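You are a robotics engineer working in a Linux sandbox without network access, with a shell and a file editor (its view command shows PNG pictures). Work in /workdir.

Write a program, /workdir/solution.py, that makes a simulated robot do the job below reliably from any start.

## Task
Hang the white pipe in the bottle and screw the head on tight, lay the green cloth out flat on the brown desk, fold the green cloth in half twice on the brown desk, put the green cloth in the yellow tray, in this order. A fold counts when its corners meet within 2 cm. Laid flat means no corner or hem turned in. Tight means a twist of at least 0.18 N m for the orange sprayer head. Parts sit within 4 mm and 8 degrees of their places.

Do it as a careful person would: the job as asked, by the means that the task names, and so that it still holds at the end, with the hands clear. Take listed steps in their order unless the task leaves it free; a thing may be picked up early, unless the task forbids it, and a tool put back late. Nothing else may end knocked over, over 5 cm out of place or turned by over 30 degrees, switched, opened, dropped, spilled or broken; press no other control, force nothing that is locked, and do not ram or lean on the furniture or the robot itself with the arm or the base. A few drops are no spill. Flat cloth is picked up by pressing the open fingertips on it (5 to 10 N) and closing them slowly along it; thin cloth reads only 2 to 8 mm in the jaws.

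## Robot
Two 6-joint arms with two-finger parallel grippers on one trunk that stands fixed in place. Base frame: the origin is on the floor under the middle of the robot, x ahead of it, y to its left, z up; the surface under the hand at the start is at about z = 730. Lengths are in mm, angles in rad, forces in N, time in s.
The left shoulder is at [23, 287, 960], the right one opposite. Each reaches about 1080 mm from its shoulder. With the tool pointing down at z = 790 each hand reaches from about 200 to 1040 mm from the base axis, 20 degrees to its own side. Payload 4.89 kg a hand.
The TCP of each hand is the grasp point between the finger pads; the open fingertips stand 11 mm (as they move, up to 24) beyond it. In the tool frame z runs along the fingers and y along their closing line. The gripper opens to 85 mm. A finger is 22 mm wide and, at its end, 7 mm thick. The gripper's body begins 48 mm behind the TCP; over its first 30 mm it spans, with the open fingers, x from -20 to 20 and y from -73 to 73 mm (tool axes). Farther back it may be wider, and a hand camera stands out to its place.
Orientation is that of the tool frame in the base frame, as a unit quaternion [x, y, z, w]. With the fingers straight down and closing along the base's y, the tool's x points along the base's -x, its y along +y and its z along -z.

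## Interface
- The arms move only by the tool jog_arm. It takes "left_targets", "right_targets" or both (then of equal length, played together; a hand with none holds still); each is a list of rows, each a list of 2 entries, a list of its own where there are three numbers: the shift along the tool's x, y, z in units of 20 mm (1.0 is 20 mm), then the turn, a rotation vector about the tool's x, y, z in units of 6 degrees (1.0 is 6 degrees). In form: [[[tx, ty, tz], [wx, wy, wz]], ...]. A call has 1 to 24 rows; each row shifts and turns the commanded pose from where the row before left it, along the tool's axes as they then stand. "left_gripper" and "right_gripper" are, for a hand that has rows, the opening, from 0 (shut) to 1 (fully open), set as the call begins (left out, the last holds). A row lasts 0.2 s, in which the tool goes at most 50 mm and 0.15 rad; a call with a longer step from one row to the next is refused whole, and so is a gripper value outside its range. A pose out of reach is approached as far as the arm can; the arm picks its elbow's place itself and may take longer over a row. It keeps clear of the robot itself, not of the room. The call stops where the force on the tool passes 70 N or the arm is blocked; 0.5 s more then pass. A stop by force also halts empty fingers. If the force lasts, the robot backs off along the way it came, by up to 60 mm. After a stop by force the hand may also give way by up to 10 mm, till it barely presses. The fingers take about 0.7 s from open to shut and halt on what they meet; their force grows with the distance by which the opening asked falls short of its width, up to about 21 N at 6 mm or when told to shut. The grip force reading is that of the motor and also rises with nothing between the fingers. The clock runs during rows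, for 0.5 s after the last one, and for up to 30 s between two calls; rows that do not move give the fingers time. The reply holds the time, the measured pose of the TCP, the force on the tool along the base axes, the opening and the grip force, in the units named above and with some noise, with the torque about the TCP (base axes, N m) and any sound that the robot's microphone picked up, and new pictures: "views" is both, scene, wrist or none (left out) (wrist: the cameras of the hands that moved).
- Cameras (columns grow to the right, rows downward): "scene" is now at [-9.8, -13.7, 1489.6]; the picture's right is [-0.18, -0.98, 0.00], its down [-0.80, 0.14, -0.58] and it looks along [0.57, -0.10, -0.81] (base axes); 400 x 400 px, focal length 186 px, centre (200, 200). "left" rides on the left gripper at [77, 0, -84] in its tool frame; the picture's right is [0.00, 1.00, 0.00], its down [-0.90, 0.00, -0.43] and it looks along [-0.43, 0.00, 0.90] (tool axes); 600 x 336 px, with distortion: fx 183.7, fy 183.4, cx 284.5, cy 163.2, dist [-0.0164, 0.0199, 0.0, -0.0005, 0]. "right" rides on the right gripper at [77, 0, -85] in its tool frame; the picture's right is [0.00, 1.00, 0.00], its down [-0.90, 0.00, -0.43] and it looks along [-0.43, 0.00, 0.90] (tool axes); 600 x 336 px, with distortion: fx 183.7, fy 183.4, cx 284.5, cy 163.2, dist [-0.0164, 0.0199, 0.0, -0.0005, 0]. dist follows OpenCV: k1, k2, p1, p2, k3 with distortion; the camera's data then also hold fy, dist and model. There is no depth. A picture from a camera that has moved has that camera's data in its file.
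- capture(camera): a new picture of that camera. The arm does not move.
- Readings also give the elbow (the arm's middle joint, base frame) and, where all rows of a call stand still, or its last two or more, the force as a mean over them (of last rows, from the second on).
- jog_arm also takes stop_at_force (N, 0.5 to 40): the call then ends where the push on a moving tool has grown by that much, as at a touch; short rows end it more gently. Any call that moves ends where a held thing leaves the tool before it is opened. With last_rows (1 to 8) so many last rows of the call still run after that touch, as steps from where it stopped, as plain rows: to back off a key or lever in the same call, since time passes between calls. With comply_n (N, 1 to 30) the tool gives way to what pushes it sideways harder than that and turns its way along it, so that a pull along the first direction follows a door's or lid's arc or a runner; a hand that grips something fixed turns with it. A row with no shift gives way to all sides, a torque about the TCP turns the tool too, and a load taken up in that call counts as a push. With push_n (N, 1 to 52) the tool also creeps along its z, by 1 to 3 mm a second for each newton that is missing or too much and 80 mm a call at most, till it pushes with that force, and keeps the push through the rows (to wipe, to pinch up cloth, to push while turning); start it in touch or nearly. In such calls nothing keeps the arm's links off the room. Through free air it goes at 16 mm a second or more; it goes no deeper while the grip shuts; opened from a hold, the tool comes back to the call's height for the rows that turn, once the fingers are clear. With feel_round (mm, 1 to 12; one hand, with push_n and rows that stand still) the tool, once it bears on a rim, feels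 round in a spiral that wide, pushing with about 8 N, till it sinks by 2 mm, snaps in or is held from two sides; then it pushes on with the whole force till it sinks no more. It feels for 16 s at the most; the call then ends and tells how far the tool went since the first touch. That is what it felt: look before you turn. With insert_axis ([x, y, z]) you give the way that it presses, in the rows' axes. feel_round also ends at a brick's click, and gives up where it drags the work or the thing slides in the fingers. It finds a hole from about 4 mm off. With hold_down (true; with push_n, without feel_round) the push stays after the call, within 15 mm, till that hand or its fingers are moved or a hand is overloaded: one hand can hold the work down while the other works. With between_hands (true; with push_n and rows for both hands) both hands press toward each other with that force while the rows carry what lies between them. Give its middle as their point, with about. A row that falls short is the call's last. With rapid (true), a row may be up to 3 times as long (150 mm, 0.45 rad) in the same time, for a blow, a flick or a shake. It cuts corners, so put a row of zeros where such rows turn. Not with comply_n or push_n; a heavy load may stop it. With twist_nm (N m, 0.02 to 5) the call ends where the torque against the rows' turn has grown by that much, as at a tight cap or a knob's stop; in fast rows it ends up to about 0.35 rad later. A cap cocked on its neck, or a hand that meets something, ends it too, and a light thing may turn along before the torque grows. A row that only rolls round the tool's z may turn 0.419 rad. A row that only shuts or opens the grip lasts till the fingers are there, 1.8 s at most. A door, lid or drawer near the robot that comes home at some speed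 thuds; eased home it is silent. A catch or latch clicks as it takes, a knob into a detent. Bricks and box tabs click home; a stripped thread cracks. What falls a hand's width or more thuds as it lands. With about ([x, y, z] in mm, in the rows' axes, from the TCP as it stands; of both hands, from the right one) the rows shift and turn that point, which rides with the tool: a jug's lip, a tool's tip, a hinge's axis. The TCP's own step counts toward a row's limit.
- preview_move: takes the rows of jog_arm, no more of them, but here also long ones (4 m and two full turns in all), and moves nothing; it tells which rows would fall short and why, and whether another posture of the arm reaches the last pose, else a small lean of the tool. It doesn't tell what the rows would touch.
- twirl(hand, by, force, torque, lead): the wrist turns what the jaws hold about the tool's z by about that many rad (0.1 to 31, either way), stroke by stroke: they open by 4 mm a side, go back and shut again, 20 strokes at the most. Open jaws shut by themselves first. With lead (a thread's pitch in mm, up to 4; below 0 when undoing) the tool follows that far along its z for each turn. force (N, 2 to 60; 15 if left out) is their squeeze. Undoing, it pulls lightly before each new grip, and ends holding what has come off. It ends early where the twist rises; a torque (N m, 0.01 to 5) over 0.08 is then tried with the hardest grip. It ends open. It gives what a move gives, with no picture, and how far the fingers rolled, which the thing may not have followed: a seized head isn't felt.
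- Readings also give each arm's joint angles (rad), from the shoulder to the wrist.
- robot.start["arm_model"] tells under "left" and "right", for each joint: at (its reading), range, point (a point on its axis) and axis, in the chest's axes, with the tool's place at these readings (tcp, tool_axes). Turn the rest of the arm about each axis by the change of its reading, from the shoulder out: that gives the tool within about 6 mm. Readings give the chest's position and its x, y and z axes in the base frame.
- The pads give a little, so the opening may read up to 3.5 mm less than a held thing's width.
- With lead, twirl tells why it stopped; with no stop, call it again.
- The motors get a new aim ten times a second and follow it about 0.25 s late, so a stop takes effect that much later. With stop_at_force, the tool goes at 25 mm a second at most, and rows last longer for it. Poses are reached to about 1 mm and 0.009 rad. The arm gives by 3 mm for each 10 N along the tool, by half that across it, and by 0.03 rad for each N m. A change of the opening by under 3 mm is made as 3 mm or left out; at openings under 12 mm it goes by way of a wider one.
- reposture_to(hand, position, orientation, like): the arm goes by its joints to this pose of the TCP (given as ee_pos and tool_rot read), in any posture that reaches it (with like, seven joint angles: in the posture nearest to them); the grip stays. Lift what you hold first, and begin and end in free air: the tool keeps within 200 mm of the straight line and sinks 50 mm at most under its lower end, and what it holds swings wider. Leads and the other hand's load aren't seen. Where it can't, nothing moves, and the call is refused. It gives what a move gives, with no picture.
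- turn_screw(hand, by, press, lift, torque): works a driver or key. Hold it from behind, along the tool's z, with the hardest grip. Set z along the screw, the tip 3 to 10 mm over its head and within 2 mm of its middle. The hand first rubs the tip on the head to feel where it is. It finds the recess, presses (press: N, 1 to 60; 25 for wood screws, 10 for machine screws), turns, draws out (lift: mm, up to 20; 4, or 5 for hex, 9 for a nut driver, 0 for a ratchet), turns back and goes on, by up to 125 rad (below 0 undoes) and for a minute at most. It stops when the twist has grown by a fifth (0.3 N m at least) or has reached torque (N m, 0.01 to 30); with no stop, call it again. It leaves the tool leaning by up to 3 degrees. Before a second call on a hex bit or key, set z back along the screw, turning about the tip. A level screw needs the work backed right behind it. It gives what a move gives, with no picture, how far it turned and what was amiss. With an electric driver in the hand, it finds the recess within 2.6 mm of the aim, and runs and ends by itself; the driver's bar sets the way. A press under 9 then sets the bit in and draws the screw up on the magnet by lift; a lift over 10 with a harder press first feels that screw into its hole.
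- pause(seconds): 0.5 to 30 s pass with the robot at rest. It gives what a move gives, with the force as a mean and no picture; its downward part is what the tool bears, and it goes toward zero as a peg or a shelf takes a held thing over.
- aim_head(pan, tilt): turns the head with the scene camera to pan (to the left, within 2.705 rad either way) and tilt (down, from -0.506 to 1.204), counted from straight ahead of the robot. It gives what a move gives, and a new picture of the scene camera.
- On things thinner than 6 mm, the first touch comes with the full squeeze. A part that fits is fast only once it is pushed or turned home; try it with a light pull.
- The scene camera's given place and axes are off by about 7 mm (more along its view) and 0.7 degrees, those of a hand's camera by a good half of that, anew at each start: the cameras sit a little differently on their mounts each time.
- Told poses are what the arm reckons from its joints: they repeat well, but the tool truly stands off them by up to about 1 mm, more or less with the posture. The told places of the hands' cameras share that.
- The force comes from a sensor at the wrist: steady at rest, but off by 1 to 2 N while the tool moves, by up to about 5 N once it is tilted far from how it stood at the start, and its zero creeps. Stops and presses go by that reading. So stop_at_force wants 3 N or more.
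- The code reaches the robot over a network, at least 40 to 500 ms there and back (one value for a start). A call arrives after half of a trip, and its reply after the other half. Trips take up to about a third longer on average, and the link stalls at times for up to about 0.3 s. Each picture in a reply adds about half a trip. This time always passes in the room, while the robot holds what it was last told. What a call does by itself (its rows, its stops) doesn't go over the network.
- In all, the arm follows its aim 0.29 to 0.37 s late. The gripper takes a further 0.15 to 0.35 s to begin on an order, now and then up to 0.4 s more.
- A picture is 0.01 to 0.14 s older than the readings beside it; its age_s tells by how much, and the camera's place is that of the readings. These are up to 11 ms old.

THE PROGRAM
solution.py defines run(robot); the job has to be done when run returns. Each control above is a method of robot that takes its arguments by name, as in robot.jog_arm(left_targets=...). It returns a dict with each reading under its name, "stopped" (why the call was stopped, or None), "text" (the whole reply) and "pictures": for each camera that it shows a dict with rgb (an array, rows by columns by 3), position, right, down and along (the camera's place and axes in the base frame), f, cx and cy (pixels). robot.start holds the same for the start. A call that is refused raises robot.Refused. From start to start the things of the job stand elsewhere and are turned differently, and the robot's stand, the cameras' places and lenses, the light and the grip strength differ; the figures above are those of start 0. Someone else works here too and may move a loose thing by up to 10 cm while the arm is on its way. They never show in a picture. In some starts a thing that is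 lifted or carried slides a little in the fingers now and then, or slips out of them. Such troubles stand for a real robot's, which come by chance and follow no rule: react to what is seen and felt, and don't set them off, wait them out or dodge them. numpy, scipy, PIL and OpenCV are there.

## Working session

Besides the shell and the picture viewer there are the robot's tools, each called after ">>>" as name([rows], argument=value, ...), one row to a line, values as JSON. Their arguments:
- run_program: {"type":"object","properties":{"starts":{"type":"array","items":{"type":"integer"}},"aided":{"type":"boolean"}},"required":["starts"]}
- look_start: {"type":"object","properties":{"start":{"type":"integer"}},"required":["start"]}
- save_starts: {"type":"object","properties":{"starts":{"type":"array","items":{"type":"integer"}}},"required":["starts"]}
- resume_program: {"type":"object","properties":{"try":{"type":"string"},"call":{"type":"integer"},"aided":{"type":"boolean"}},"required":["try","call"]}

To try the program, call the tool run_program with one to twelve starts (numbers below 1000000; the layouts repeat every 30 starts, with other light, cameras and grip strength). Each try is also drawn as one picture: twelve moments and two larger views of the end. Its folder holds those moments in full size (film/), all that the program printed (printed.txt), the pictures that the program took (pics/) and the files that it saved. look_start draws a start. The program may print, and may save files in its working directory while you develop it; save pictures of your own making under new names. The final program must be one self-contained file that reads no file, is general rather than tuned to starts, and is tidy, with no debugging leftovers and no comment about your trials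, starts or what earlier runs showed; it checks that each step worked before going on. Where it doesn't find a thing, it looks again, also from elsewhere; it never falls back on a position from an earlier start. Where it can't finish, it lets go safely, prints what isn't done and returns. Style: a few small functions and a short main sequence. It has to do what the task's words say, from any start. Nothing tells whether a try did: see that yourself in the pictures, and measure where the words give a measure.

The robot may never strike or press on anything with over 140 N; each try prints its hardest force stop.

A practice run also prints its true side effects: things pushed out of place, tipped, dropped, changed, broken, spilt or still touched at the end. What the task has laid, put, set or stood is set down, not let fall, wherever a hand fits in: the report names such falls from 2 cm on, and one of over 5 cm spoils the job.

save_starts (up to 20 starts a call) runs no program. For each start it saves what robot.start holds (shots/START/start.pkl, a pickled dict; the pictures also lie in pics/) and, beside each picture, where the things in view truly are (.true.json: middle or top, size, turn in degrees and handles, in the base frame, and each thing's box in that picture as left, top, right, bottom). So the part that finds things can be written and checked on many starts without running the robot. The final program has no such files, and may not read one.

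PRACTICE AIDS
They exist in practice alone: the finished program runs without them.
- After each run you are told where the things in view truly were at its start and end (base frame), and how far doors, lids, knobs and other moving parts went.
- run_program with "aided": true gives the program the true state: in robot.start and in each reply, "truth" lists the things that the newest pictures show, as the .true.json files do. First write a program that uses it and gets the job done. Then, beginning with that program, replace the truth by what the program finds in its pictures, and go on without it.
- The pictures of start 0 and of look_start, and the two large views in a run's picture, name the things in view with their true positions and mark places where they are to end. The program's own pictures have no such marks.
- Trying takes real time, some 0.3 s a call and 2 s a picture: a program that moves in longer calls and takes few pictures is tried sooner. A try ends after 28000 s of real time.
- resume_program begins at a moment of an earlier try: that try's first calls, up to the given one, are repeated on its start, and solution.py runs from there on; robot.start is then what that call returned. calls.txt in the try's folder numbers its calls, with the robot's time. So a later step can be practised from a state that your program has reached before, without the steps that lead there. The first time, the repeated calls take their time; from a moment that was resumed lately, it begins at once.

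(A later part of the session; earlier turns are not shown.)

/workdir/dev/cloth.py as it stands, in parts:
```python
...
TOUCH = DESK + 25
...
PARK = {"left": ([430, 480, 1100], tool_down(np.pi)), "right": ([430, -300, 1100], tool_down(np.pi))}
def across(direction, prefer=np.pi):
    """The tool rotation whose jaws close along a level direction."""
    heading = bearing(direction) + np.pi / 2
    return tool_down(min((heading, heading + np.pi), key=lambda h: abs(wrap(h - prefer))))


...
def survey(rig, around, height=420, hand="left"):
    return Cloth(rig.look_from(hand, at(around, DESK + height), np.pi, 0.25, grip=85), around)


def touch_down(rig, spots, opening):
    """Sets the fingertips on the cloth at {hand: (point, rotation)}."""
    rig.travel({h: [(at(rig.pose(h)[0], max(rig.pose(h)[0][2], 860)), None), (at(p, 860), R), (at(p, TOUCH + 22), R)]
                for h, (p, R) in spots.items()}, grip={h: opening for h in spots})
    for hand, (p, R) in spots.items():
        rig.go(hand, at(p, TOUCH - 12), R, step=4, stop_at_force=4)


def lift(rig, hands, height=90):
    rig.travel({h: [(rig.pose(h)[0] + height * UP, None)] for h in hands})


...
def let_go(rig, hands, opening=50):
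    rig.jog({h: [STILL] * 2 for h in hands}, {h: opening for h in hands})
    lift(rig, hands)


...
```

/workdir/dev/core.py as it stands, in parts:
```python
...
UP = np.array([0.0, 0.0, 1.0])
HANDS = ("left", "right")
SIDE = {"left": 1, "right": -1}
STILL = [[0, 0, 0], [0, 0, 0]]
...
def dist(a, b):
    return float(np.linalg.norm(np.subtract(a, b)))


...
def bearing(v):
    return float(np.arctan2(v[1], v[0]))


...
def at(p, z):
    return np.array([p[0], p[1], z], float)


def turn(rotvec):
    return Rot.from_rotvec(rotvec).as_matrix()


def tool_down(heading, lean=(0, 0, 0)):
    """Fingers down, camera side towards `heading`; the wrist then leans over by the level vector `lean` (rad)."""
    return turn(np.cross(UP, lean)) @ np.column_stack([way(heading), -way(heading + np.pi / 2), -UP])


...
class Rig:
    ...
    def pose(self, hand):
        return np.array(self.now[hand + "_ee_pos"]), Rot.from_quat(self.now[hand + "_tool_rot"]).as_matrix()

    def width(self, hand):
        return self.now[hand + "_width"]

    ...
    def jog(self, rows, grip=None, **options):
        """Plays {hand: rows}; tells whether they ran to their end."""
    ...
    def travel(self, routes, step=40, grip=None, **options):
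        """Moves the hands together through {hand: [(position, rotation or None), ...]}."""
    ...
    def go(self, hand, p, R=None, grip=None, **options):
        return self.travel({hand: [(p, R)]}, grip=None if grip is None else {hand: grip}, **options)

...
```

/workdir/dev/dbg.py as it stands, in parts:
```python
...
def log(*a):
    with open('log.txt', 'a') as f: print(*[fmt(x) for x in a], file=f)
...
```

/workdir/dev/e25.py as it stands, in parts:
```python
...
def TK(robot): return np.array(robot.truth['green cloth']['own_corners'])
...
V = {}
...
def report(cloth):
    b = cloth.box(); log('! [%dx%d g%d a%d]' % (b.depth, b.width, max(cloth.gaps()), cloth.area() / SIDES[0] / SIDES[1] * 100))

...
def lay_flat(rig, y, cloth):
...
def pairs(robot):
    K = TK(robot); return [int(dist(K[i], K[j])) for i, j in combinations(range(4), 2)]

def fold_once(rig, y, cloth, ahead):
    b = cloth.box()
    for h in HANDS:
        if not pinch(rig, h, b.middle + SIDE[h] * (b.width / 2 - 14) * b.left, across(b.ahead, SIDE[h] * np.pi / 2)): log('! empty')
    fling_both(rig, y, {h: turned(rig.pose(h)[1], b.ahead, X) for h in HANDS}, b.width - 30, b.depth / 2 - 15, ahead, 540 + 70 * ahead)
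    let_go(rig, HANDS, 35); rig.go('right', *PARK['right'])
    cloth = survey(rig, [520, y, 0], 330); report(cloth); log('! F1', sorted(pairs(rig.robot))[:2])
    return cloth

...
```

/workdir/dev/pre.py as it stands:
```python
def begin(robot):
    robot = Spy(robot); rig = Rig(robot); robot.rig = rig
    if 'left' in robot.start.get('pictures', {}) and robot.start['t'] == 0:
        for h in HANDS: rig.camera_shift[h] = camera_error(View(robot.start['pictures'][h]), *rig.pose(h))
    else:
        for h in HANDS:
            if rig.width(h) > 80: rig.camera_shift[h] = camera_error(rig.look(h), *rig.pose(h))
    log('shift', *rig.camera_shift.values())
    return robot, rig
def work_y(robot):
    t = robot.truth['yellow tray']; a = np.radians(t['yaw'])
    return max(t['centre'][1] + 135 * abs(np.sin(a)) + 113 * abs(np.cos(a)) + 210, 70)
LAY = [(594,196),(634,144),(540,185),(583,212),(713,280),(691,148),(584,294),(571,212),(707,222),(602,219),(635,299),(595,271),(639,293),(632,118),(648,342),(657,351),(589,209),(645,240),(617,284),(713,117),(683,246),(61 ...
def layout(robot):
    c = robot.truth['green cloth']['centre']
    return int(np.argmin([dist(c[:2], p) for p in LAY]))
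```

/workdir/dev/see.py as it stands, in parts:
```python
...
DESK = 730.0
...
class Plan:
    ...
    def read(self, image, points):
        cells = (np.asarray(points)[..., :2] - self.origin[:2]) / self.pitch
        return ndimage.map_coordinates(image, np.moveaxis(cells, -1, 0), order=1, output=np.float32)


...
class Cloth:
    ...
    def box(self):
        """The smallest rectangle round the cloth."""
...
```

```bash
cd /workdir/dev; python3 seq.py 032 | sed -e 's/p(\([0-9.]*\)\/[0-9]*)/p\1/g' | cut -c1-900; cat sheet.py seq.py top.py tlib.py; ls /workdir /workdir/*/ | head -80
```

```text
0: {'F': 0} #2:19 #8:25 clean p2.5 #17:54 B1/0 p3.2 S286 #29:65 B0/1 p2.8 S278 #43:99 [274x312 g17 a92] #51:99 [276x308 g12 a93] p2.8 p2.5 S278 #68:50 [138x310 g11 a46] F1 [7, 19] p3.2 p3.2 S103 #85:26 [126x142 g12 a18] F2 [21, 31, 13, 30, 21, 18] p10.0 #96:21 [137x112 g18 a15] T0 [25, 32, 12, 39, 19, 35] p15.2 #107:19 [142x97 g17 a13] T2 [21, 50, 44, 58, 49, 14] p8.8 #118:16 [145x81 g22 a10] T0 [17, 47, 41, 50, 38, 19]
1: {'F': 1} #2:22 #8:28 clean p2.3 #17:43 hem1/1 p2.3 S329 #30:58 B0/1 p2.3 S274 #44:98 [272x310 g14 a91] #52:99 [272x314 g14 a92] p2.3 p2.3 S284 #69:51 [138x309 g10 a45] F1 [5, 8] p3.5 p4.3 S103 #86:27 [122x142 g14 a18] F2 [8, 51, 30, 50, 28, 28] p3.5 #97:21 [133x145 g32 a17] T1 [11, 48, 29, 43, 31, 69] p7.2 #108:18 [137x125 g29 a15] T2 [28, 7, 31, 26, 28, 29] p9.9 #119:18 [136x120 g29 a15] T0 [30, 54, 20, 35, 26, 49]
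2: {'F': 2} #2:27 #8:35 p3.5 #17:47 B1/1 p2.6 S293 #30:58 B2/0 p2.6 S205 #44:71 [271x251 g50 a67] p2.6 p2.6 S276 #61:100 [273x309 g16 a93] #69:100 [277x309 g13 a94] p3.2 p2.6 S280 #86:50 [142x312 g17 a46] F1 [3, 8] p6.1 #97:27 [154x142 g32 a20] F2 [39, 78, 45, 41, 7, 34] p6.4 #108:24 [152x132 g27 a20] T0 [75, 34, 63, 41, 53, 51] p5.8 #119:26 [170x135 g34 a23] T1 [100, 39, 62, 61, 45, 30] p9.3 #130:21 [154x121 g27 a17] T2 [93, 60, 45, 52, 51, 27]
3: {'F': 0} #2:23 #8:31 clean p2.1 #17:46 hem1/0 p2.3 S372 #30:33 #35:41 B0/1 p9.2 S256 #49:96 [270x308 g12 a91] #57:99 [273x309 g12 a93] p2.7 p2.7 S280 #74:53 [138x310 g8 a46] F1 [3, 8] p2.3 p3.6 S103 #91:29 [155x149 g31 a22] F2 [53, 61, 12, 9, 62, 69] p0.0 #102:29 [156x154 g37 a23] T1 [59, 59, 13, 2, 69, 69] p11.1 #113:23 [167x108 g43 a14] T2 [86, 136, 103, 51, 73, 93] p7.1 #124:20 [119x157 g45 a17] T0 [82, 89, 56, 43, 123, 142]
4: {'F': 1} #2:20 #8:25 clean p3.2 #17:48 hem1/1 p2.4 S309 #30:58 B0/1 p2.4 S278 REACH #45:97 [272x310 g18 a91] #53:98 [274x308 g15 a91] p2.8 p2.8 S278 #70:49 [137x305 g15 a44] F1 [4, 36] p8.4 p3.6 S102 #87:25 [120x146 g15 a18] F2 [4, 87, 82, 84, 80, 47] p10.4 #98:25 [191x145 g45 a23] T1 [98, 99, 126, 37, 32, 51] p3.6 #109:36 [233x194 g91 a34] T1 [117, 29, 109, 126, 185, 135] p7.6 #120:22 [188x110 g27 a18] T0 [109, 53, 75, 112, 133, 25]
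5: {'F': 2} #2:23 #8:26 clean p2.4 #17:45 B0/0 p2.4 S286 #29:58 B0/1 p2.9 S274 #43:97 [274x310 g11 a92] #51:97 [276x310 g12 a93] p3.2 p2.4 S280 #68:49 [138x308 g9 a46] F1 [5, 15] p4.5 #79:26 [124x143 g11 a19] F2 [12, 24, 14, 25, 23, 33] p4.5 #90:25 [131x155 g34 a18] T0 [38, 95, 11, 60, 45, 98] p8.0 #101:22 [154x143 g34 a19] T1 [38, 73, 77, 65, 52, 98] p12.0 #112:19 [156x120 g40 a16] T0 [33, 50, 71, 47, 45, 81]
6: {'F': 0} #2:20 #8:26 clean p2.4 #17:48 hem1/1 p2.4 S331 #30:61 B0/1 p2.4 S277 #44:98 [273x311 g14 a92] #52:100 [279x307 g13 a93] p2.9 p3.2 S278 #69:52 [139x309 g8 a46] F1 [3, 4] p5.6 p4.8 S105 #86:26 [125x139 g8 a19] F2 [2, 14, 8, 14, 9, 8] p7.7 #97:18 [133x113 g39 a13] T0 [6, 61, 41, 65, 45, 20] p9.1 #108:16 [138x82 g19 a10] T2 [6, 50, 38, 55, 43, 12] p9.9 #119:14 [140x81 g15 a10] T0 [4, 46, 44, 48, 46, 3]
7: {'F': 1} #2:23 #8:30 clean p2.9 #17:41 hem1/1 p2.2 S288 #30:59 B0/1 p2.5 S265 #44:95 [270x306 g11 a91] #52:99 [274x308 g12 a93] p2.9 p2.5 S278 #69:51 [139x309 g12 a46] F1 [4, 5] p4.3 p2.9 S104 #86:29 [149x142 g28 a20] F2 [50, 75, 37, 31, 32, 42] p10.1 #97:23 [143x134 g32 a18] T0 [23, 17, 66, 40, 52, 83] p5.0 #108:22 [135x138 g29 a17] T2 [19, 30, 40, 48, 26, 64] p11.5 #119:23 [150x132 g35 a17] T0 [52, 53, 32, 58, 34, 69]
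8: {'F': 2} #2:21 #8:26 clean p2.3 #17:41 hem1/0 p2.3 S344 #30:58 B2/0 p2.3 S223 #44:99 [310x275 g13 a93] #52:99 [312x275 g10 a94] p2.3 p2.3 S245 #69:49 [127x274 g22 a37] F1 [4, 7] p4.3 #80:25 [145x138 g16 a20] F2 [58, 64, 55, 32, 34, 10] p9.0 #91:29 [225x138 g43 a26] T1 [54, 127, 101, 86, 49, 58] p3.1 #102:18 [128x142 g43 a15] T2 [20, 127, 44, 139, 62, 116] p8.2 #113:18 [153x124 g38 a15] T0 [22, 64, 72, 70, 94, 94]
9: {'F': 0} #2:22 #8:25 clean p2.4 #17:42 hem1/1 p2.4 S330 #30:66 B0/1 p3.3 S277 #44:97 [270x309 g16 a90] #52:99 [276x310 g14 a92] p2.1 p2.4 S280 #69:49 [136x318 g26 a43] F1 [25, 26] p2.7 p3.9 S101 #86:27 [142x142 g17 a20] F2 [29, 26, 9, 35, 27, 18] p0.0 #97:27 [140x146 g17 a21] T1 [25, 27, 10, 33, 24, 18] p4.5 #108:21 [140x113 g15 a16] T2 [40, 72, 40, 60, 38, 47] p12.0 #119:21 [142x113 g18 a16] T0 [42, 74, 40, 53, 44, 47]
10: {'F': 1} #2:25 #8:27 p4.0 #17:48 B1/1 p2.4 S286 #31:56 [229x299 g109 a53] #37:59 clean p2.8 #46:32 B1/0 p2.8 S249 #60:49 [214x293 g106 a45] #66:64 clean p10.8 #75:41 B0/1 p2.8 S274 #89:69 [268x300 g132 a66] p2.4 p2.4 S276 #106:99 [272x308 g15 a92] #114:99 [278x310 g14 a94] p2.8 p2.4 S280 #131:51 [138x310 g13 a46] F1 [5, 7] p10.4 p4.0 S103 #148:28 [153x151 g26 a22] F2 [11, 47, 23, 35, 12, 26] p6.8 #159:32 [226x157 g43 a30] T1 [50, 159, 110, 109, 64, 55] p4.4 #170:30 [219x134 g45 a27] T2 [58, 141, 95, 87, 42, 46] p6.0 #181:25 [197x139 g45 a23] T0 [60, 74, 57, 56, 13, 53]
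11: {'F': 2} #2:21 #8:26 clean p2.4 #17:43 hem1/1 p2.4 S324 #30:69 B0/1 p2.4 S263 #44:97 [270x310 g12 a91] #52:100 [274x312 g12 a92] p2.4 p2.4 S282 #69:52 [138x309 g10 a46] F1 [6, 9] p3.5 #80:26 [124x150 g19 a18] F2 [16, 50, 33, 49, 17, 59] p12.2 #91:23 [187x136 g47 a20] T0 [110, 170, 86, 60, 29, 84] p5.2 #102:24 [161x168 g45 a23] T2 [65, 28, 40, 53, 102, 52] p5.2 #113:26 [183x149 g38 a24] T0 [113, 56, 20, 89, 126, 55]
#!/usr/bin/env python3
"""sheet.py run cols pitch half [who-substring] [starts]: top views of the survey captures, one row per start"""
exec(open('/workdir/dev/tlib.py').read())
run, cols, pitch, half = sys.argv[1], int(sys.argv[2]), float(sys.argv[3]), float(sys.argv[4]); key = sys.argv[5] if len(sys.argv) > 5 else 'survey'
ims = []
for r in sorted(glob.glob(f'/workdir/runs/{run}_start*'), key=lambda r: int(r.split('start')[1])):
    if len(sys.argv) > 6 and r.split('start')[1] not in sys.argv[6].split(','): continue
    row = []
    for f in sorted(glob.glob(r + '/c*.pkl')):
        d = pickle.load(open(f, 'rb'))
        if key not in d['who'] or d['cam'] == 'scene': continue
        v, p, R, T, d = load(f); c = T.get('green cloth')
        ctr = np.array(c['centre'] if c else v.eye, float); P = Plan(v, ctr, half, 731, pitch)
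        im = np.ascontiguousarray(np.clip(P.rgb[::-1, ::-1] * 115 / max(np.median(P.rgb[P.seen]), 30), 0, 255).astype(np.uint8))
        for i, k in enumerate(c['own_corners'] if c else []):
            u = (int((ctr[1] + half - k[1]) / pitch), int((ctr[0] + half - k[0]) / pitch))
            cv2.circle(im, u, 2, (255, 0, 0), -1); cv2.putText(im, str(i), (u[0] + 3, u[1] - 3), 0, .35, (255, 255, 0))
        cv2.putText(im, r.split('start')[1] + '/' + f[-7:-4] + (' %.2f' % c['lies_open'] if c else ''), (2, 10), 0, .35, (255, 255, 255)); row.append(im)
    if cols > 0: ims += (row + [np.zeros((1, 1, 3))] * cols)[:cols] if len(row) <= cols else row[-cols:]
    else: ims += row
tile(ims, int(os.environ.get('W', abs(cols))))
#!/usr/bin/env python3
"""seq.py run: per start, the sequence of surveys and sweeps"""
import sys,glob,re
for r in sorted(glob.glob(f'/workdir/runs/{sys.argv[1]}_start*'), key=lambda r: int(r.split('start')[1])):
    out=[];op='';ok=''
    for l in open(r+'/log.txt'):
        m=re.search(r'cloth \[\[.*\]\] ([0-9.]+) top',l)
        if m: op=m.group(1)[-2:] if m.group(1)[0]=='0' else '100'
        if 'capture' in l and 'survey' in l: out.append('%s:%s'%(l.split()[0],op))
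        m=re.search(r"^#\d+ t\d+ pinch\S* \{[^}]*gripper': 0.0\}",l)
        if m and 'push_n' not in l: out.append('p('+','.join('%s/%s'%w for w in re.findall(r' w([0-9.]+) g(\d+)',l))+')')
        if 'span' in l: out.append(('D' if 'diag' in l else 'S')+l.split('span')[1].split()[0].split('.')[0])
        if 'left the tool' in l: out.append('SLIP')
        if 'out of reach' in l: out.append('REACH')
        if 'blocked' in l or 'its limit' in l: out.append('HIT')
        if l.startswith('!'): out.append(l[1:].strip())
    print(r.split('start')[1]+':',' '.join(out))
#!/usr/bin/env python3
"""top.py cols pitch half pkls: top views centred on the true cloth"""
exec(open('/workdir/dev/tlib.py').read())
cols,pitch,half=int(sys.argv[1]),float(sys.argv[2]),float(sys.argv[3]); ims=[]
for f in sys.argv[4:]:
    if not f.endswith('.pkl'): r,s,n=f.split('/'); f=f'/workdir/runs/{r}_start{s}/c{int(n):03d}.pkl'
    v,p,R,T,d=load(f); c=T.get('green cloth'); ctr=np.array(c['centre'] if c else v.eye,float)
    P=Plan(v,ctr,half,732,pitch)
    im=np.ascontiguousarray(np.clip(P.rgb[::-1, ::-1] * 125 / max(np.median(P.rgb[P.seen]), 30), 0, 255).astype(np.uint8))
    for i,k in enumerate(c['own_corners'] if c else []):
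        q=v.on_plane(v.pixels([k]),732)[0]
        u=(int((ctr[1]+half-q[1])/pitch),int((ctr[0]+half-q[0])/pitch)); cv2.circle(im,u,2,(255,0,0),-1); cv2.putText(im,'%d:%d'%(i,k[2]-730),(u[0]+3,u[1]-3),0,.4,(255,255,0))
    cv2.putText(im,f.split('runs/')[1].replace('_start','/')[:-4]+(' %.2f top %d'%(c['lies_open'],c['top_z']-730) if c else ''),(2,12),0,.4,(255,255,255)); ims.append(im)
tile(ims,cols)
import pickle, glob, copy, sys, os
exec(open('/workdir/dev/core.py').read()); exec(open('/workdir/dev/see.py').read())
np.set_printoptions(precision=1, suppress=True, linewidth=170)
_cal = {}
def start_cal(s, h):
    if (s, h) not in _cal:
        d = pickle.load(open(f'/workdir/shots/{s}/start.pkl', 'rb'))
        _cal[s, h] = camera_error(View(d['pictures'][h]), np.array(d[h + '_ee_pos']), Rot.from_quat(d[h + '_tool_rot']).as_matrix())
    return _cal[s, h]
def load(f):
    d = pickle.load(open(f, 'rb')); h = d['cam']; s = int(f.split('_start')[1].split('/')[0])
    if h == 'scene': return View(d['pic']), None, None, d['truth'], d
    p, R = np.array(d['now'][h + '_ee_pos']), Rot.from_quat(d['now'][h + '_tool_rot']).as_matrix()
    sh = d['shift'] if 'shift' in d else start_cal(s, h)
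    v = View(d['pic'], R @ sh)
    for part in gripper_parts(d['now'][h + '_width']): v.hide(p + part @ R.T)
    return v, p, R, d['truth'], d
def tile(ims, cols, out='/workdir/tmp/m.png'):
    ims = [np.clip(i if i.ndim == 3 else np.dstack([i] * 3), 0, 255).astype(np.uint8) for i in ims]
    H, W = max(i.shape[0] for i in ims), max(i.shape[1] for i in ims); M = np.zeros((H * ((len(ims) + cols - 1) // cols), W * cols, 3), np.uint8)
    for k, im in enumerate(ims): M[k // cols * H:k // cols * H + im.shape[0], k % cols * W:k % cols * W + im.shape[1]] = im
    cv2.imwrite(out, M[..., ::-1])
/workdir:
__pycache__
dev
pics
runs
shots
solution.py
start0
tmp

/workdir/__pycache__/:
solution.cpython-313.pyc

/workdir/dev/:
base.py
chain.py
cl.py
cloth.py
cloth_old.py
core.py
dbg.py
e1.py
e10.py
e11.py
e12.py
e13.py
e14.py
e15.py
e16.py
e17.py
e18.py
e19.py
e2.py
e20.py
e21.py
e22.py
e23.py
e24.py
e25.py
e3.py
e4.py
e5.py
e6.py
e7.py
e8.py
e9.py
ends.py
kin_test.py
last.sh
lg.sh
mix.py
mk.sh
mont.py
ortho.py
pics.sh
pre.py
see.py
seq.py
sheet.py
t_c.py
t_cal.py
t_cal2.py
t_cal3.py
t_first.py
t_flat.py
t_g.py
t_p.py
tlib.py
top.py
zc.py

/workdir/pics/:

/workdir/runs/:
002_start1
004_start0
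005_start0
006_start0
007_start0
```

```bash
cd /workdir/dev; W=10 python3 sheet.py 032 5 1.7 170; python3 -c "
import cv2; print(cv2.imread('/workdir/tmp/m.png').shape)"
```

```text
(1206, 2010, 3)
```

View /workdir/tmp/m.png

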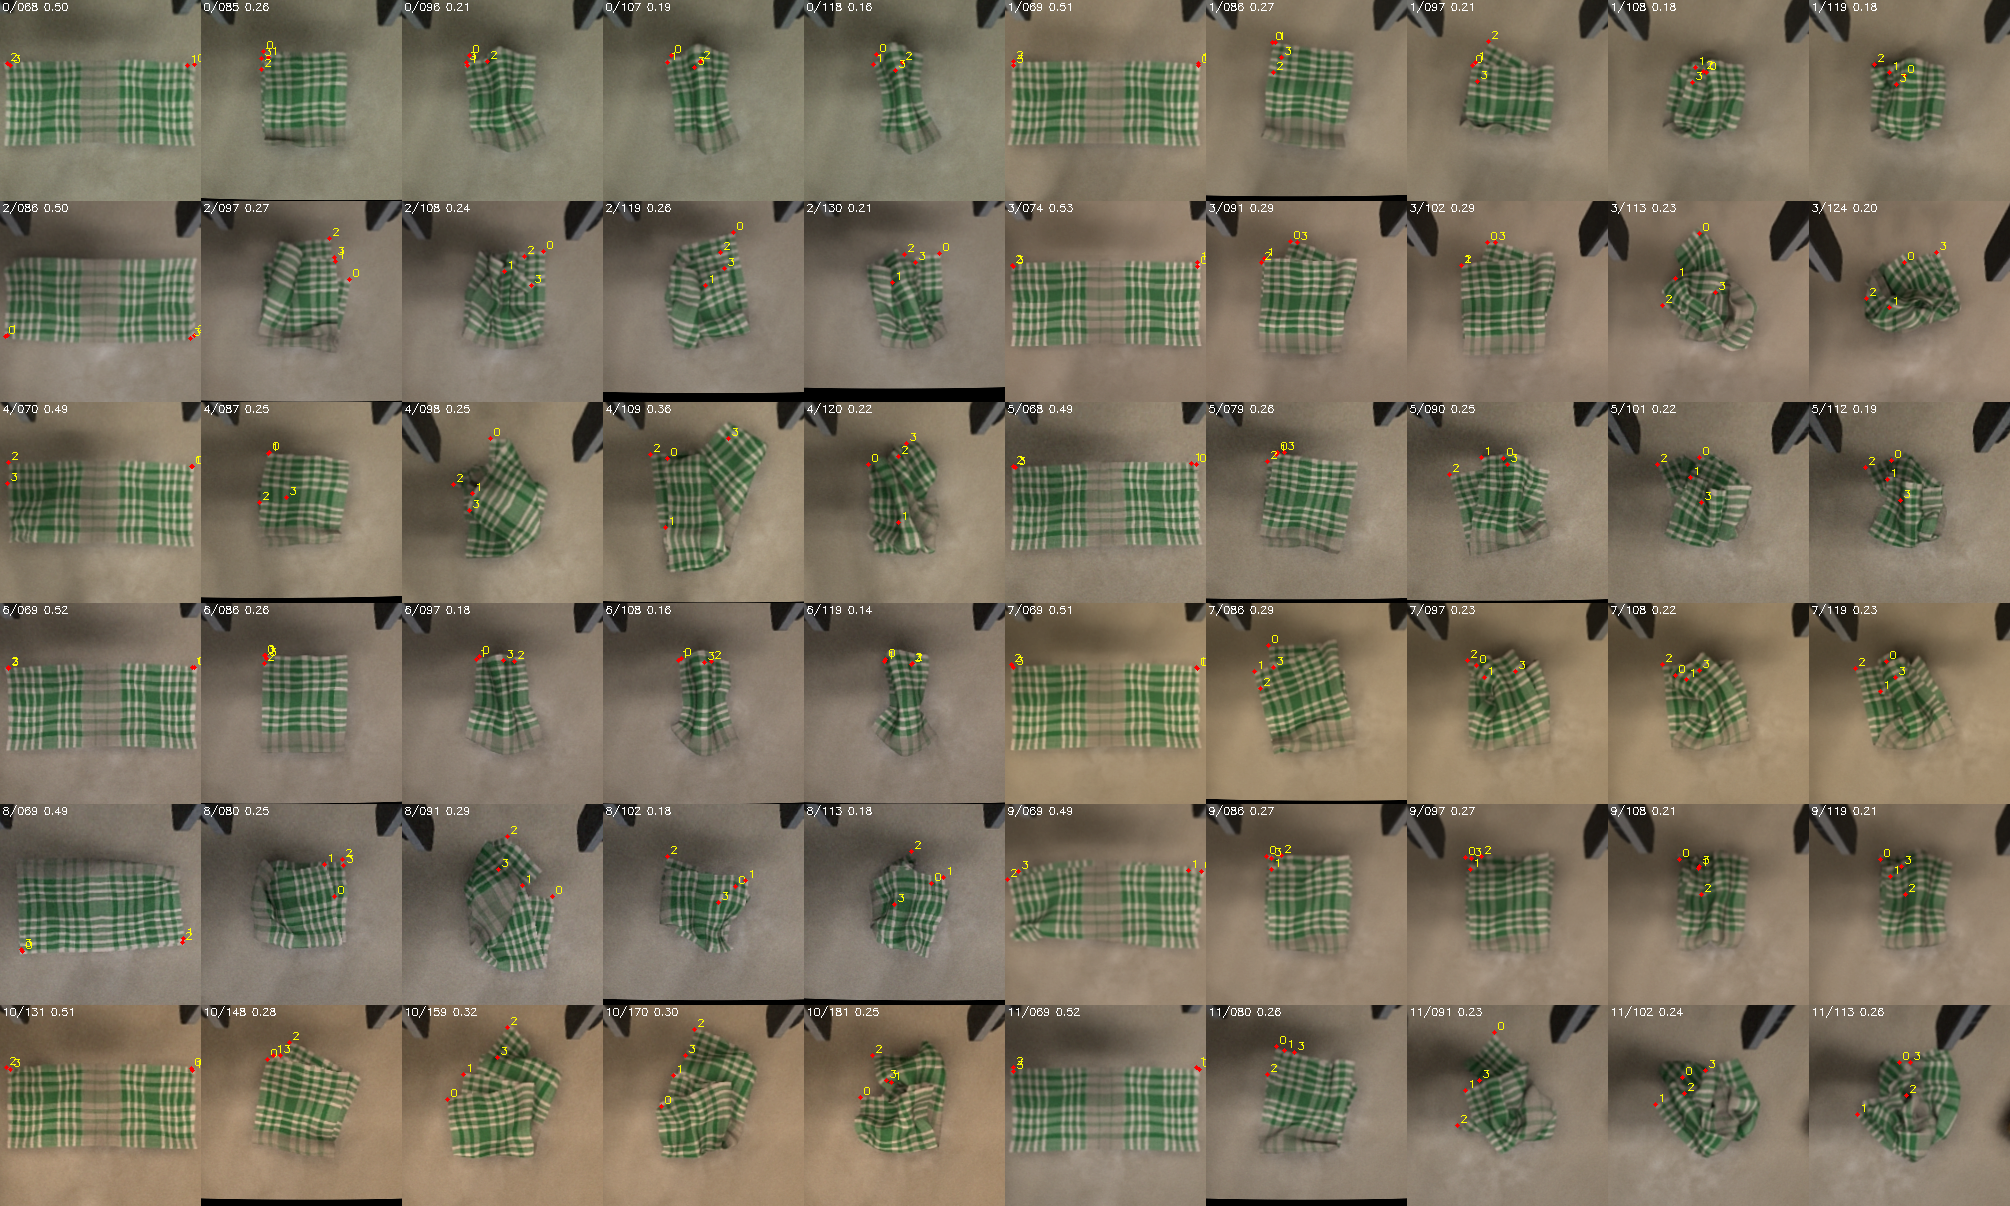

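```bash
cd /workdir/dev
grep -n "" /workdir/runs/032_start6/log.txt | sed -n '/! \[279x307/,/! T0/p' | cut -c1-260 | head -70
```

```text
97:! [279x307 g13 a93]
98:#53 t137 touch_down<pinch<fold_once {'left_gripper': 0.49411764705882355} l [532.1, 221.7, 776.7] F[1, 1, 0] Tz0.03 w41.9 g0
99:#54 t140 touch_down<pinch<fold_once {'stop_at_force': 4} l [532.9, 221.9, 754.4] F[1, 0, 2] Tz0.00 w41.9 g0 stopped in row 9 (left hand): the force on the tool changed by as much as was asked; the commanded pose now lies on the row's line, as far along as t
100:      = cloth [[400, -72, 731], [672, -73, 732], [669, 239, 738], [397, 238, 731]] 1.00 top 741
101:#55 t146 grip<pinch<fold_once {'push_n': 7, 'left_gripper': 0.0} l [533.0, 221.9, 756.0] F[1, 0, 6] Tz-0.02 w2.9 g8
102:      = cloth [[400, -69, 731], [672, -68, 732], [649, 247, 738], [419, 245, 731]] 0.95 top 748
103:#56 t148 pinch<fold_once {'left_gripper': 0.0} l [532.7, 222.0, 761.5] F[0, 1, 0] Tz0.01 w2.9 g8
104:      = cloth [[400, -69, 731], [672, -68, 732], [649, 247, 738], [419, 245, 731]] 0.94 top 754
105:#57 t153 touch_down<pinch<fold_once {'right_gripper': 0.49411764705882355} r [533.3, -57.7, 776.9] F[0, 0, 0] Tz0.06 w41.6 g0
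106:#58 t156 touch_down<pinch<fold_once {'stop_at_force': 4} r [533.8, -57.5, 754.1] F[0, 0, 2] Tz0.04 w41.9 g0 stopped in row 9 (right hand): the force on the tool changed by as much as was asked; the commanded pose now lies on the row's line, as far along as
107:      = cloth [[400, -69, 731], [672, -67, 732], [649, 247, 738], [419, 245, 731]] 0.95 top 754
108:#59 t162 grip<pinch<fold_once {'push_n': 7, 'right_gripper': 0.0} r [533.7, -57.7, 755.7] F[1, 0, 7] Tz0.01 w3.5 g3
109:      = cloth [[420, -76, 731], [651, -74, 732], [652, 241, 738], [416, 240, 731]] 0.89 top 754
110:#60 t164 pinch<fold_once {'right_gripper': 0.0} r [533.0, -57.9, 761.0] F[0, 0, 0] Tz0.02 w3.2 g2
111:      = cloth [[418, -74, 731], [651, -75, 732], [652, 241, 738], [416, 240, 731]] 0.89 top 754
112:#61 t167 hold_up<fling_both<fold_once  l [646.5, 214.8, 910.3] F[1, 1, 1] Tz0.00 w2.9 g8 r [646.2, -47.2, 910.5] F[0, 0, 0] Tz0.03 w3.2 g2
113:      = cloth [[654, -73, 769], [662, -68, 770], [667, 240, 772], [657, 236, 771]] 0.12 top 903
114:#62 t169 hold_up<fling_both<fold_once {'stop_at_force': 3} l [647.4, 222.8, 910.0] F[1, 0, 0] Tz-0.01 w2.9 g8 r [647.0, -54.3, 910.2] F[0, 1, 1] Tz0.02 w3.2 g2
115:      = cloth [[648, -74, 767], [657, -70, 767], [664, 242, 768], [655, 240, 769]] 0.11 top 903
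116:span 278.00
117:#63 t171 fling<fling_both<fold_once {'rapid': True} l [499.9, 222.7, 790.1] F[1, 0, 1] Tz0.01 w2.9 g7 r [499.7, -54.6, 790.1] F[0, 0, 1] Tz0.02 w3.2 g3
118:      = cloth [[604, -74, 735], [609, -71, 735], [610, 243, 743], [603, 241, 736]] 0.46 top 782
119:#64 t173 fling<fling_both<fold_once  l [471.3, 223.2, 759.0] F[1, 0, 1] Tz0.01 w2.9 g7 r [470.7, -54.3, 759.2] F[0, 0, 1] Tz0.02 w3.2 g2
120:      = cloth [[589, -74, 735], [591, -71, 735], [591, 243, 743], [588, 242, 739]] 0.50 top 751
121:#65 t174 let_go<fold_once {'left_gripper': 0.4117647058823529, 'right_gripper': 0.4117647058823529} l [471.2, 223.1, 758.9] F[0, 0, 1] Tz0.01 w34.7 g0 r [470.6, -54.3, 759.2] F[1, 0, 1] Tz0.03 w35.2 g0
122:      = cloth [[589, -74, 735], [591, -71, 735], [591, 243, 743], [589, 242, 739]] 0.52 top 743
123:#66 t176 lift<let_go<fold_once  l [471.1, 223.1, 848.7] F[1, 0, 0] Tz0.01 w34.7 g0 r [470.0, -54.5, 848.9] F[0, 0, 0] Tz0.01 w35.2 g0
124:      = cloth [[590, -74, 734], [591, -71, 735], [591, 243, 743], [589, 242, 739]] 0.52 top 743
125:#67 t180 fold_once  r [430.9, -301.6, 1099.1] F[0, 0, 1] Tz0.03 w35.2 g0
126:#68 t183 look_from<survey<fold_once {'left_gripper': 1.0} l [579.9, 84.7, 961.6] F[0, 0, 1] Tz0.02 w85.1 g0
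127:#69 capture left look_from<survey<fold_once
128:! [139x309 g8 a46]
129:! F1 [3, 4]
130:#70 t186 touch_down<pinch<fold_twice {'left_gripper': 0.49411764705882355} l [577.2, 85.0, 777.2] F[0, -1, 1] Tz-0.06 w42.4 g0
131:#71 t189 touch_down<pinch<fold_twice {'stop_at_force': 4} l [576.9, 84.8, 756.6] F[0, 0, 2] Tz-0.01 w42.4 g0 stopped in row 8 (left hand): the force on the tool changed by as much as was asked; the commanded pose now lies on the row's line, as far along as
132:      = cloth [[589, -74, 735], [591, -71, 735], [591, 243, 743], [589, 242, 739]] 0.52 top 743
133:#72 t192 grip<pinch<fold_twice {'push_n': 10, 'left_gripper': 0.0} l [577.6, 84.1, 757.9] F[2, 0, 10] Tz-0.02 w6.4 g16
134:      = cloth [[606, -54, 735], [607, -50, 735], [611, 222, 743], [608, 220, 740]] 0.48 top 748
135:#73 t194 pinch<fold_twice {'left_gripper': 0.0} l [575.8, 84.3, 762.0] F[0, 0, 1] Tz-0.05 w5.6 g14
136:      = cloth [[606, -54, 734], [607, -50, 735], [610, 222, 743], [608, 220, 740]] 0.48 top 752
137:#74 t198 touch_down<pinch<fold_twice {'right_gripper': 0.49411764705882355} r [470.4, 84.6, 776.8] F[1, 0, 1] Tz-0.01 w41.9 g0
138:      = cloth [[606, -53, 735], [607, -50, 735], [610, 222, 743], [608, 220, 740]] 0.48 top 752
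139:#75 t201 touch_down<pinch<fold_twice {'stop_at_force': 4} r [471.1, 86.1, 756.4] F[0, 0, 2] Tz0.00 w42.4 g0 stopped in row 8 (right hand): the force on the tool changed by as much as was asked; the commanded pose now lies on the row's line, as far along as
140:      = cloth [[606, -53, 735], [607, -50, 735], [610, 222, 743], [608, 220, 739]] 0.48 top 752
141:#76 t205 grip<pinch<fold_twice {'push_n': 10, 'right_gripper': 0.0} r [472.9, 86.4, 758.0] F[1, 1, 11] Tz-0.02 w4.8 g13
142:      = cloth [[575, -59, 735], [575, -56, 736], [591, 226, 742], [590, 224, 740]] 0.45 top 752
143:#77 t206 pinch<fold_twice {'right_gripper': 0.0} r [472.4, 85.4, 760.3] F[1, 0, 0] Tz-0.03 w4.8 g13
144:      = cloth [[575, -58, 735], [575, -56, 736], [590, 227, 742], [589, 224, 739]] 0.45 top 754
145:#78 t211 hold_up<fling_both<fold_twice  l [672.2, 133.1, 924.6] F[1, 0, 0] Tz-0.08 w5.1 g13 r [673.1, 35.9, 924.6] F[0, 0, 0] Tz0.00 w4.0 g21
146:      = cloth [[693, 140, 752], [695, 137, 758], [662, 139, 756], [667, 139, 755]] 0.09 top 919
147:#79 t212 hold_up<fling_both<fold_twice {'stop_at_force': 3} l [672.1, 136.6, 925.2] F[0, 0, 0] Tz-0.05 w5.1 g13 r [671.7, 31.9, 924.7] F[0, 0, 0] Tz0.03 w4.0 g22
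148:      = cloth [[685, 142, 751], [689, 141, 757], [652, 140, 757], [659, 139, 756]] 0.09 top 918
149:span 105.00
150:#80 t214 fling<fling_both<fold_twice {'rapid': True} l [509.7, 136.1, 790.3] F[1, -1, 0] Tz-0.06 w5.1 g14 r [509.6, 30.8, 790.3] F[2, 0, 1] Tz0.08 w4.0 g22
151:      = cloth [[643, 153, 736], [641, 152, 738], [628, 152, 731], [637, 149, 731]] 0.22 top 784
152:#81 t216 fling<fling_both<fold_twice  l [482.2, 136.5, 763.9] F[4, -1, 11] Tz-0.06 w6.4 g16 r [481.3, 32.1, 762.3] F[2, 0, 7] Tz0.04 w4.8 g22
153:      = cloth [[626, 154, 735], [625, 153, 738], [612, 154, 731], [620, 150, 731]] 0.24 top 757
154:#82 t219 let_go<fold_twice {'left_gripper': 0.4117647058823529, 'right_gripper': 0.4117647058823529} l [482.2, 136.6, 765.6] F[1, -1, 0] Tz-0.09 w35.5 g0 r [481.6, 31.6, 764.7] F[0, 0, 0] Tz0.06 w35.2 g0
155:      = cloth [[627, 153, 736], [626, 152, 738], [613, 153, 731], [621, 149, 731]] 0.26 top 750
156:#83 t221 lift<let_go<fold_twice  l [481.4, 136.9, 849.0] F[1, 0, 0] Tz-0.05 w35.5 g0 r [480.7, 33.0, 848.9] F[0, 0, 0] Tz-0.01 w35.2 g0
157:#84 t224 fold_twice  r [429.8, -300.8, 1099.1] F[0, 0, 0] Tz0.01 w35.2 g0
158:#85 t228 look_from<survey<fold_twice {'left_gripper': 1.0} l [588.9, 84.4, 932.5] F[0, 0, 1] Tz0.00 w84.8 g0
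159:#86 capture left look_from<survey<fold_twice
160:! [125x139 g8 a19]
161:! F2 [2, 14, 8, 14, 9, 8]
162:#87 t231 touch_down<pinch<transfer {'left_gripper': 0.7764705882352941} l [560.8, 85.4, 776.7] F[1, 0, 1] Tz0.02 w65.9 g0
163:#88 t233 touch_down<pinch<transfer {'stop_at_force': 4} l [559.0, 86.6, 752.9] F[1, 0, 1] Tz0.02 w65.9 g0 stopped in row 9 (left hand): the force on the tool changed by as much as was asked; the commanded pose now lies on the row's line, as far along as th
164:      = cloth [[628, 152, 736], [626, 151, 738], [613, 152, 731], [621, 148, 731]] 0.25 top 758
165:#89 t237 grip<pinch<transfer {'push_n': 10, 'left_gripper': 0.0} l [560.3, 85.9, 758.5] F[0, 1, 9] Tz0.02 w8.0 g20
166:      = cloth [[623, 125, 742], [616, 125, 741], [614, 122, 731], [620, 120, 733]] 0.16 top 777
```

```bash
cd /workdir/dev; python3 - <<'E'
s=open('e25.py').read()
head=s[:s.index('def fold_once')]
open('flat.py','w').write(head)
E
cat > e26.py <<'E'

def state(robot, tag):
    K = TK(robot); log('!', tag, pairs(robot), 'z', [int(z - 730) for z in K[:, 2]])

def pinch_all(rig, spots, opening=42, press=7):
    touch_down(rig, spots, opening)
    rig.jog({h: [STILL] * 5 for h in spots}, {h: 0 for h in spots}, push_n=press)
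    rig.travel({h: [(rig.pose(h)[0] + 6 * UP, None)] for h in spots}, step=4, grip={h: 0 for h in spots})
    log('! p', *[rig.width(h) for h in spots])

def tip_of(rig, hand):
    p, R = rig.pose(hand); return p + 25 * R[:, 2]

def arc(rig, ends, forward, lean, rise=0.8):
    routes = {}
    for h, end in ends.items():
        start, R0 = tip_of(rig, h), rig.pose(h)[1]; routes[h] = []
        for a in np.arange(1, 13) / 12:
            R = turn(np.cross(UP, forward) * lean * a) @ R0
            tip = start + (end - start) * (1 - np.cos(np.pi * a)) / 2 + UP * np.sin(np.pi * a) * dist(start, end) / 2 * rise
            routes[h].append((tip - 25 * R[:, 2], R))
    rig.travel(routes, step=18)

def release(rig, hands, forward, lean):
    rig.travel({h: [(rig.pose(h)[0] + 27 * np.sin(lean) * UP + 5 * forward, None)] * 2 for h in hands}, grip={h: 55 for h in hands})
    rig.travel({h: [(rig.pose(h)[0] - 80 * rig.pose(h)[1][:, 2], None)] for h in hands})

def iron(rig, spots, forward, height):
    rig.travel({h: [(at(p - 42 * forward, 850), R), (at(p - 42 * forward, TOUCH + height), R)] for h, (p, R) in spots.items()}, grip={h: 0 for h in spots})
    rig.travel({h: [(at(p - 8 * forward, TOUCH + height), R)] for h, (p, R) in spots.items()}, step=8)
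    rig.jog({h: [STILL] * 3 for h in spots}, push_n=6)
    lift(rig, spots, 60)

def far_edge(robot, forward, n):
    K = TK(robot); return K[np.argsort(-K @ forward)[:n]]

def fold_once(rig, y, cloth, ahead):
    b = cloth.box(); f = -ahead * b.ahead; side = V['side']; lean = V['lean']
    spots = {h: (b.middle - (b.depth / 2 - 17) * f + SIDE[h] * (b.width / 2 - side) * b.left, across(f, SIDE[h] * np.pi / 2)) for h in HANDS}
    was = far_edge(rig.robot, f, 2).mean(0)
    pinch_all(rig, spots)
    far = far_edge(rig.robot, f, 2); log('! moved %d seen %d' % ((far.mean(0) - was) @ f, (b.middle + b.depth / 2 * f - was) @ f))
    edge = {h: p + f * ((far.mean(0) - p) @ f) for h, (p, R) in spots.items()}
    arc(rig, {h: at(edge[h] - 38 * f, DESK + 8) for h in HANDS}, f, lean)
    log('! moved %d' % ((far_edge(rig.robot, f, 4).mean(0) - far.mean(0)) @ f)); state(rig.robot, 'held')
    release(rig, HANDS, f, lean); state(rig.robot, 'F1'); rig.go('right', *PARK['right'])
    cloth = survey(rig, b.middle + 40 * f, 330)
    iron(rig, {h: (b.middle + (edge[h] - b.middle) @ f * f + SIDE[h] * (b.width / 2 - 14) * b.left, spots[h][1]) for h in HANDS}, f, 7); state(rig.robot, 'iron'); rig.go('right', *PARK['right'])
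    cloth = survey(rig, b.middle + 40 * f, 330); report(cloth)
    return cloth, f

def fold_twice(rig, y, cloth, free):
    b = cloth.box(); f = -b.left; lean = V['lean']; free = b.ahead * np.sign(free @ b.ahead)
    end = b.middle - (b.width / 2 - 17) * f
    if V['two']:
        spots = {h: (end + SIDE[h] * (b.depth / 2 - 22 + 6) * b.ahead, tool_down(bearing(-b.ahead), 0.25 * SIDE[h] * b.ahead - V['tilt'] * f)) for h in HANDS}
    else:
        spots = {'left': (end + 18 * free, tool_down(bearing(-b.ahead), -V['tilt'] * f))}
    was = far_edge(rig.robot, f, 2).mean(0)
    pinch_all(rig, spots, 42, 10)
    far = far_edge(rig.robot, f, 2); log('! moved %d seen %d' % ((far.mean(0) - was) @ f, (b.middle + b.width / 2 * f - was) @ f))
    edge = {h: tip_of(rig, h) + f * ((far.mean(0) - tip_of(rig, h)) @ f) for h in spots}
    arc(rig, {h: at(edge[h] - 38 * f, DESK + 14) for h in spots}, f, lean); state(rig.robot, 'held')
    release(rig, spots, f, lean); state(rig.robot, 'F2'); rig.go('right', *PARK['right'])
    cloth = survey(rig, b.middle + 70 * f, 280)
    p = b.middle + (far.mean(0) - b.middle) @ f * f + (b.depth / 2 - 20) * free
    iron(rig, {'left': (p, tool_down(bearing(-b.ahead)))}, f, 13); state(rig.robot, 'iron')
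    cloth = survey(rig, b.middle + 70 * f, 280); report(cloth)
    return cloth, f, free

def transfer(rig, y, cloth, f, free):
    b = cloth.box(); f = -b.left; free = b.ahead * np.sign(free @ b.ahead)
    p = b.middle + (b.width / 2 - 19) * f + V['bias'] * free
    pinch_all(rig, {'left': (p, tool_down(bearing(-b.ahead), 0.1 * f))}, 48, 10)
    rig.travel({'left': [(at(p - 100 * f, TOUCH + 100), None), (at(p - 100 * f, TOUCH + 220), None), (at(p - 60 * f + 50 * X, TOUCH + 220), None), (at(p - 100 * f, TOUCH + 135), None)]}, step=20); state(rig.robot, 'air')
    rig.travel({'left': [(at(p - 85 * f, TOUCH + 110), None), (at(p - 35 * f, TOUCH + 55), None), (at(p + 20 * f, TOUCH + 8), None)]}, step=12)
    let_go(rig, ['left'], 60); state(rig.robot, 'T')
    cloth = survey(rig, b.middle + 20 * f, 280); report(cloth)

def run(robot):
    robot, rig = begin(robot); y = work_y(robot) if 'yellow tray' in robot.truth else 150; n = layout(robot)
    V.update(side=[18, 36][n % 2], lean=[0, 0.5][n // 2 % 2], two=n % 3 != 2, tilt=[0, .06][n // 6 % 2], bias=[15, 40][n // 3 % 2]); log('!', V)
    done = lay_flat(rig, y, survey(rig, np.array(robot.truth['green cloth']['centre']), 280))
    if done:
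        log('! |')
        cloth, f = fold_once(rig, y, done[0], done[1] or 1)
        cloth, f, free = fold_twice(rig, y, cloth, f)
        transfer(rig, y, cloth, f, free)
E
./mk.sh core.py see.py cloth.py dbg.py pre.py flat.py e26.py; python3 -c "import ast;ast.parse(open('/workdir/solution.py').read())"
```

```text
(no output)
```

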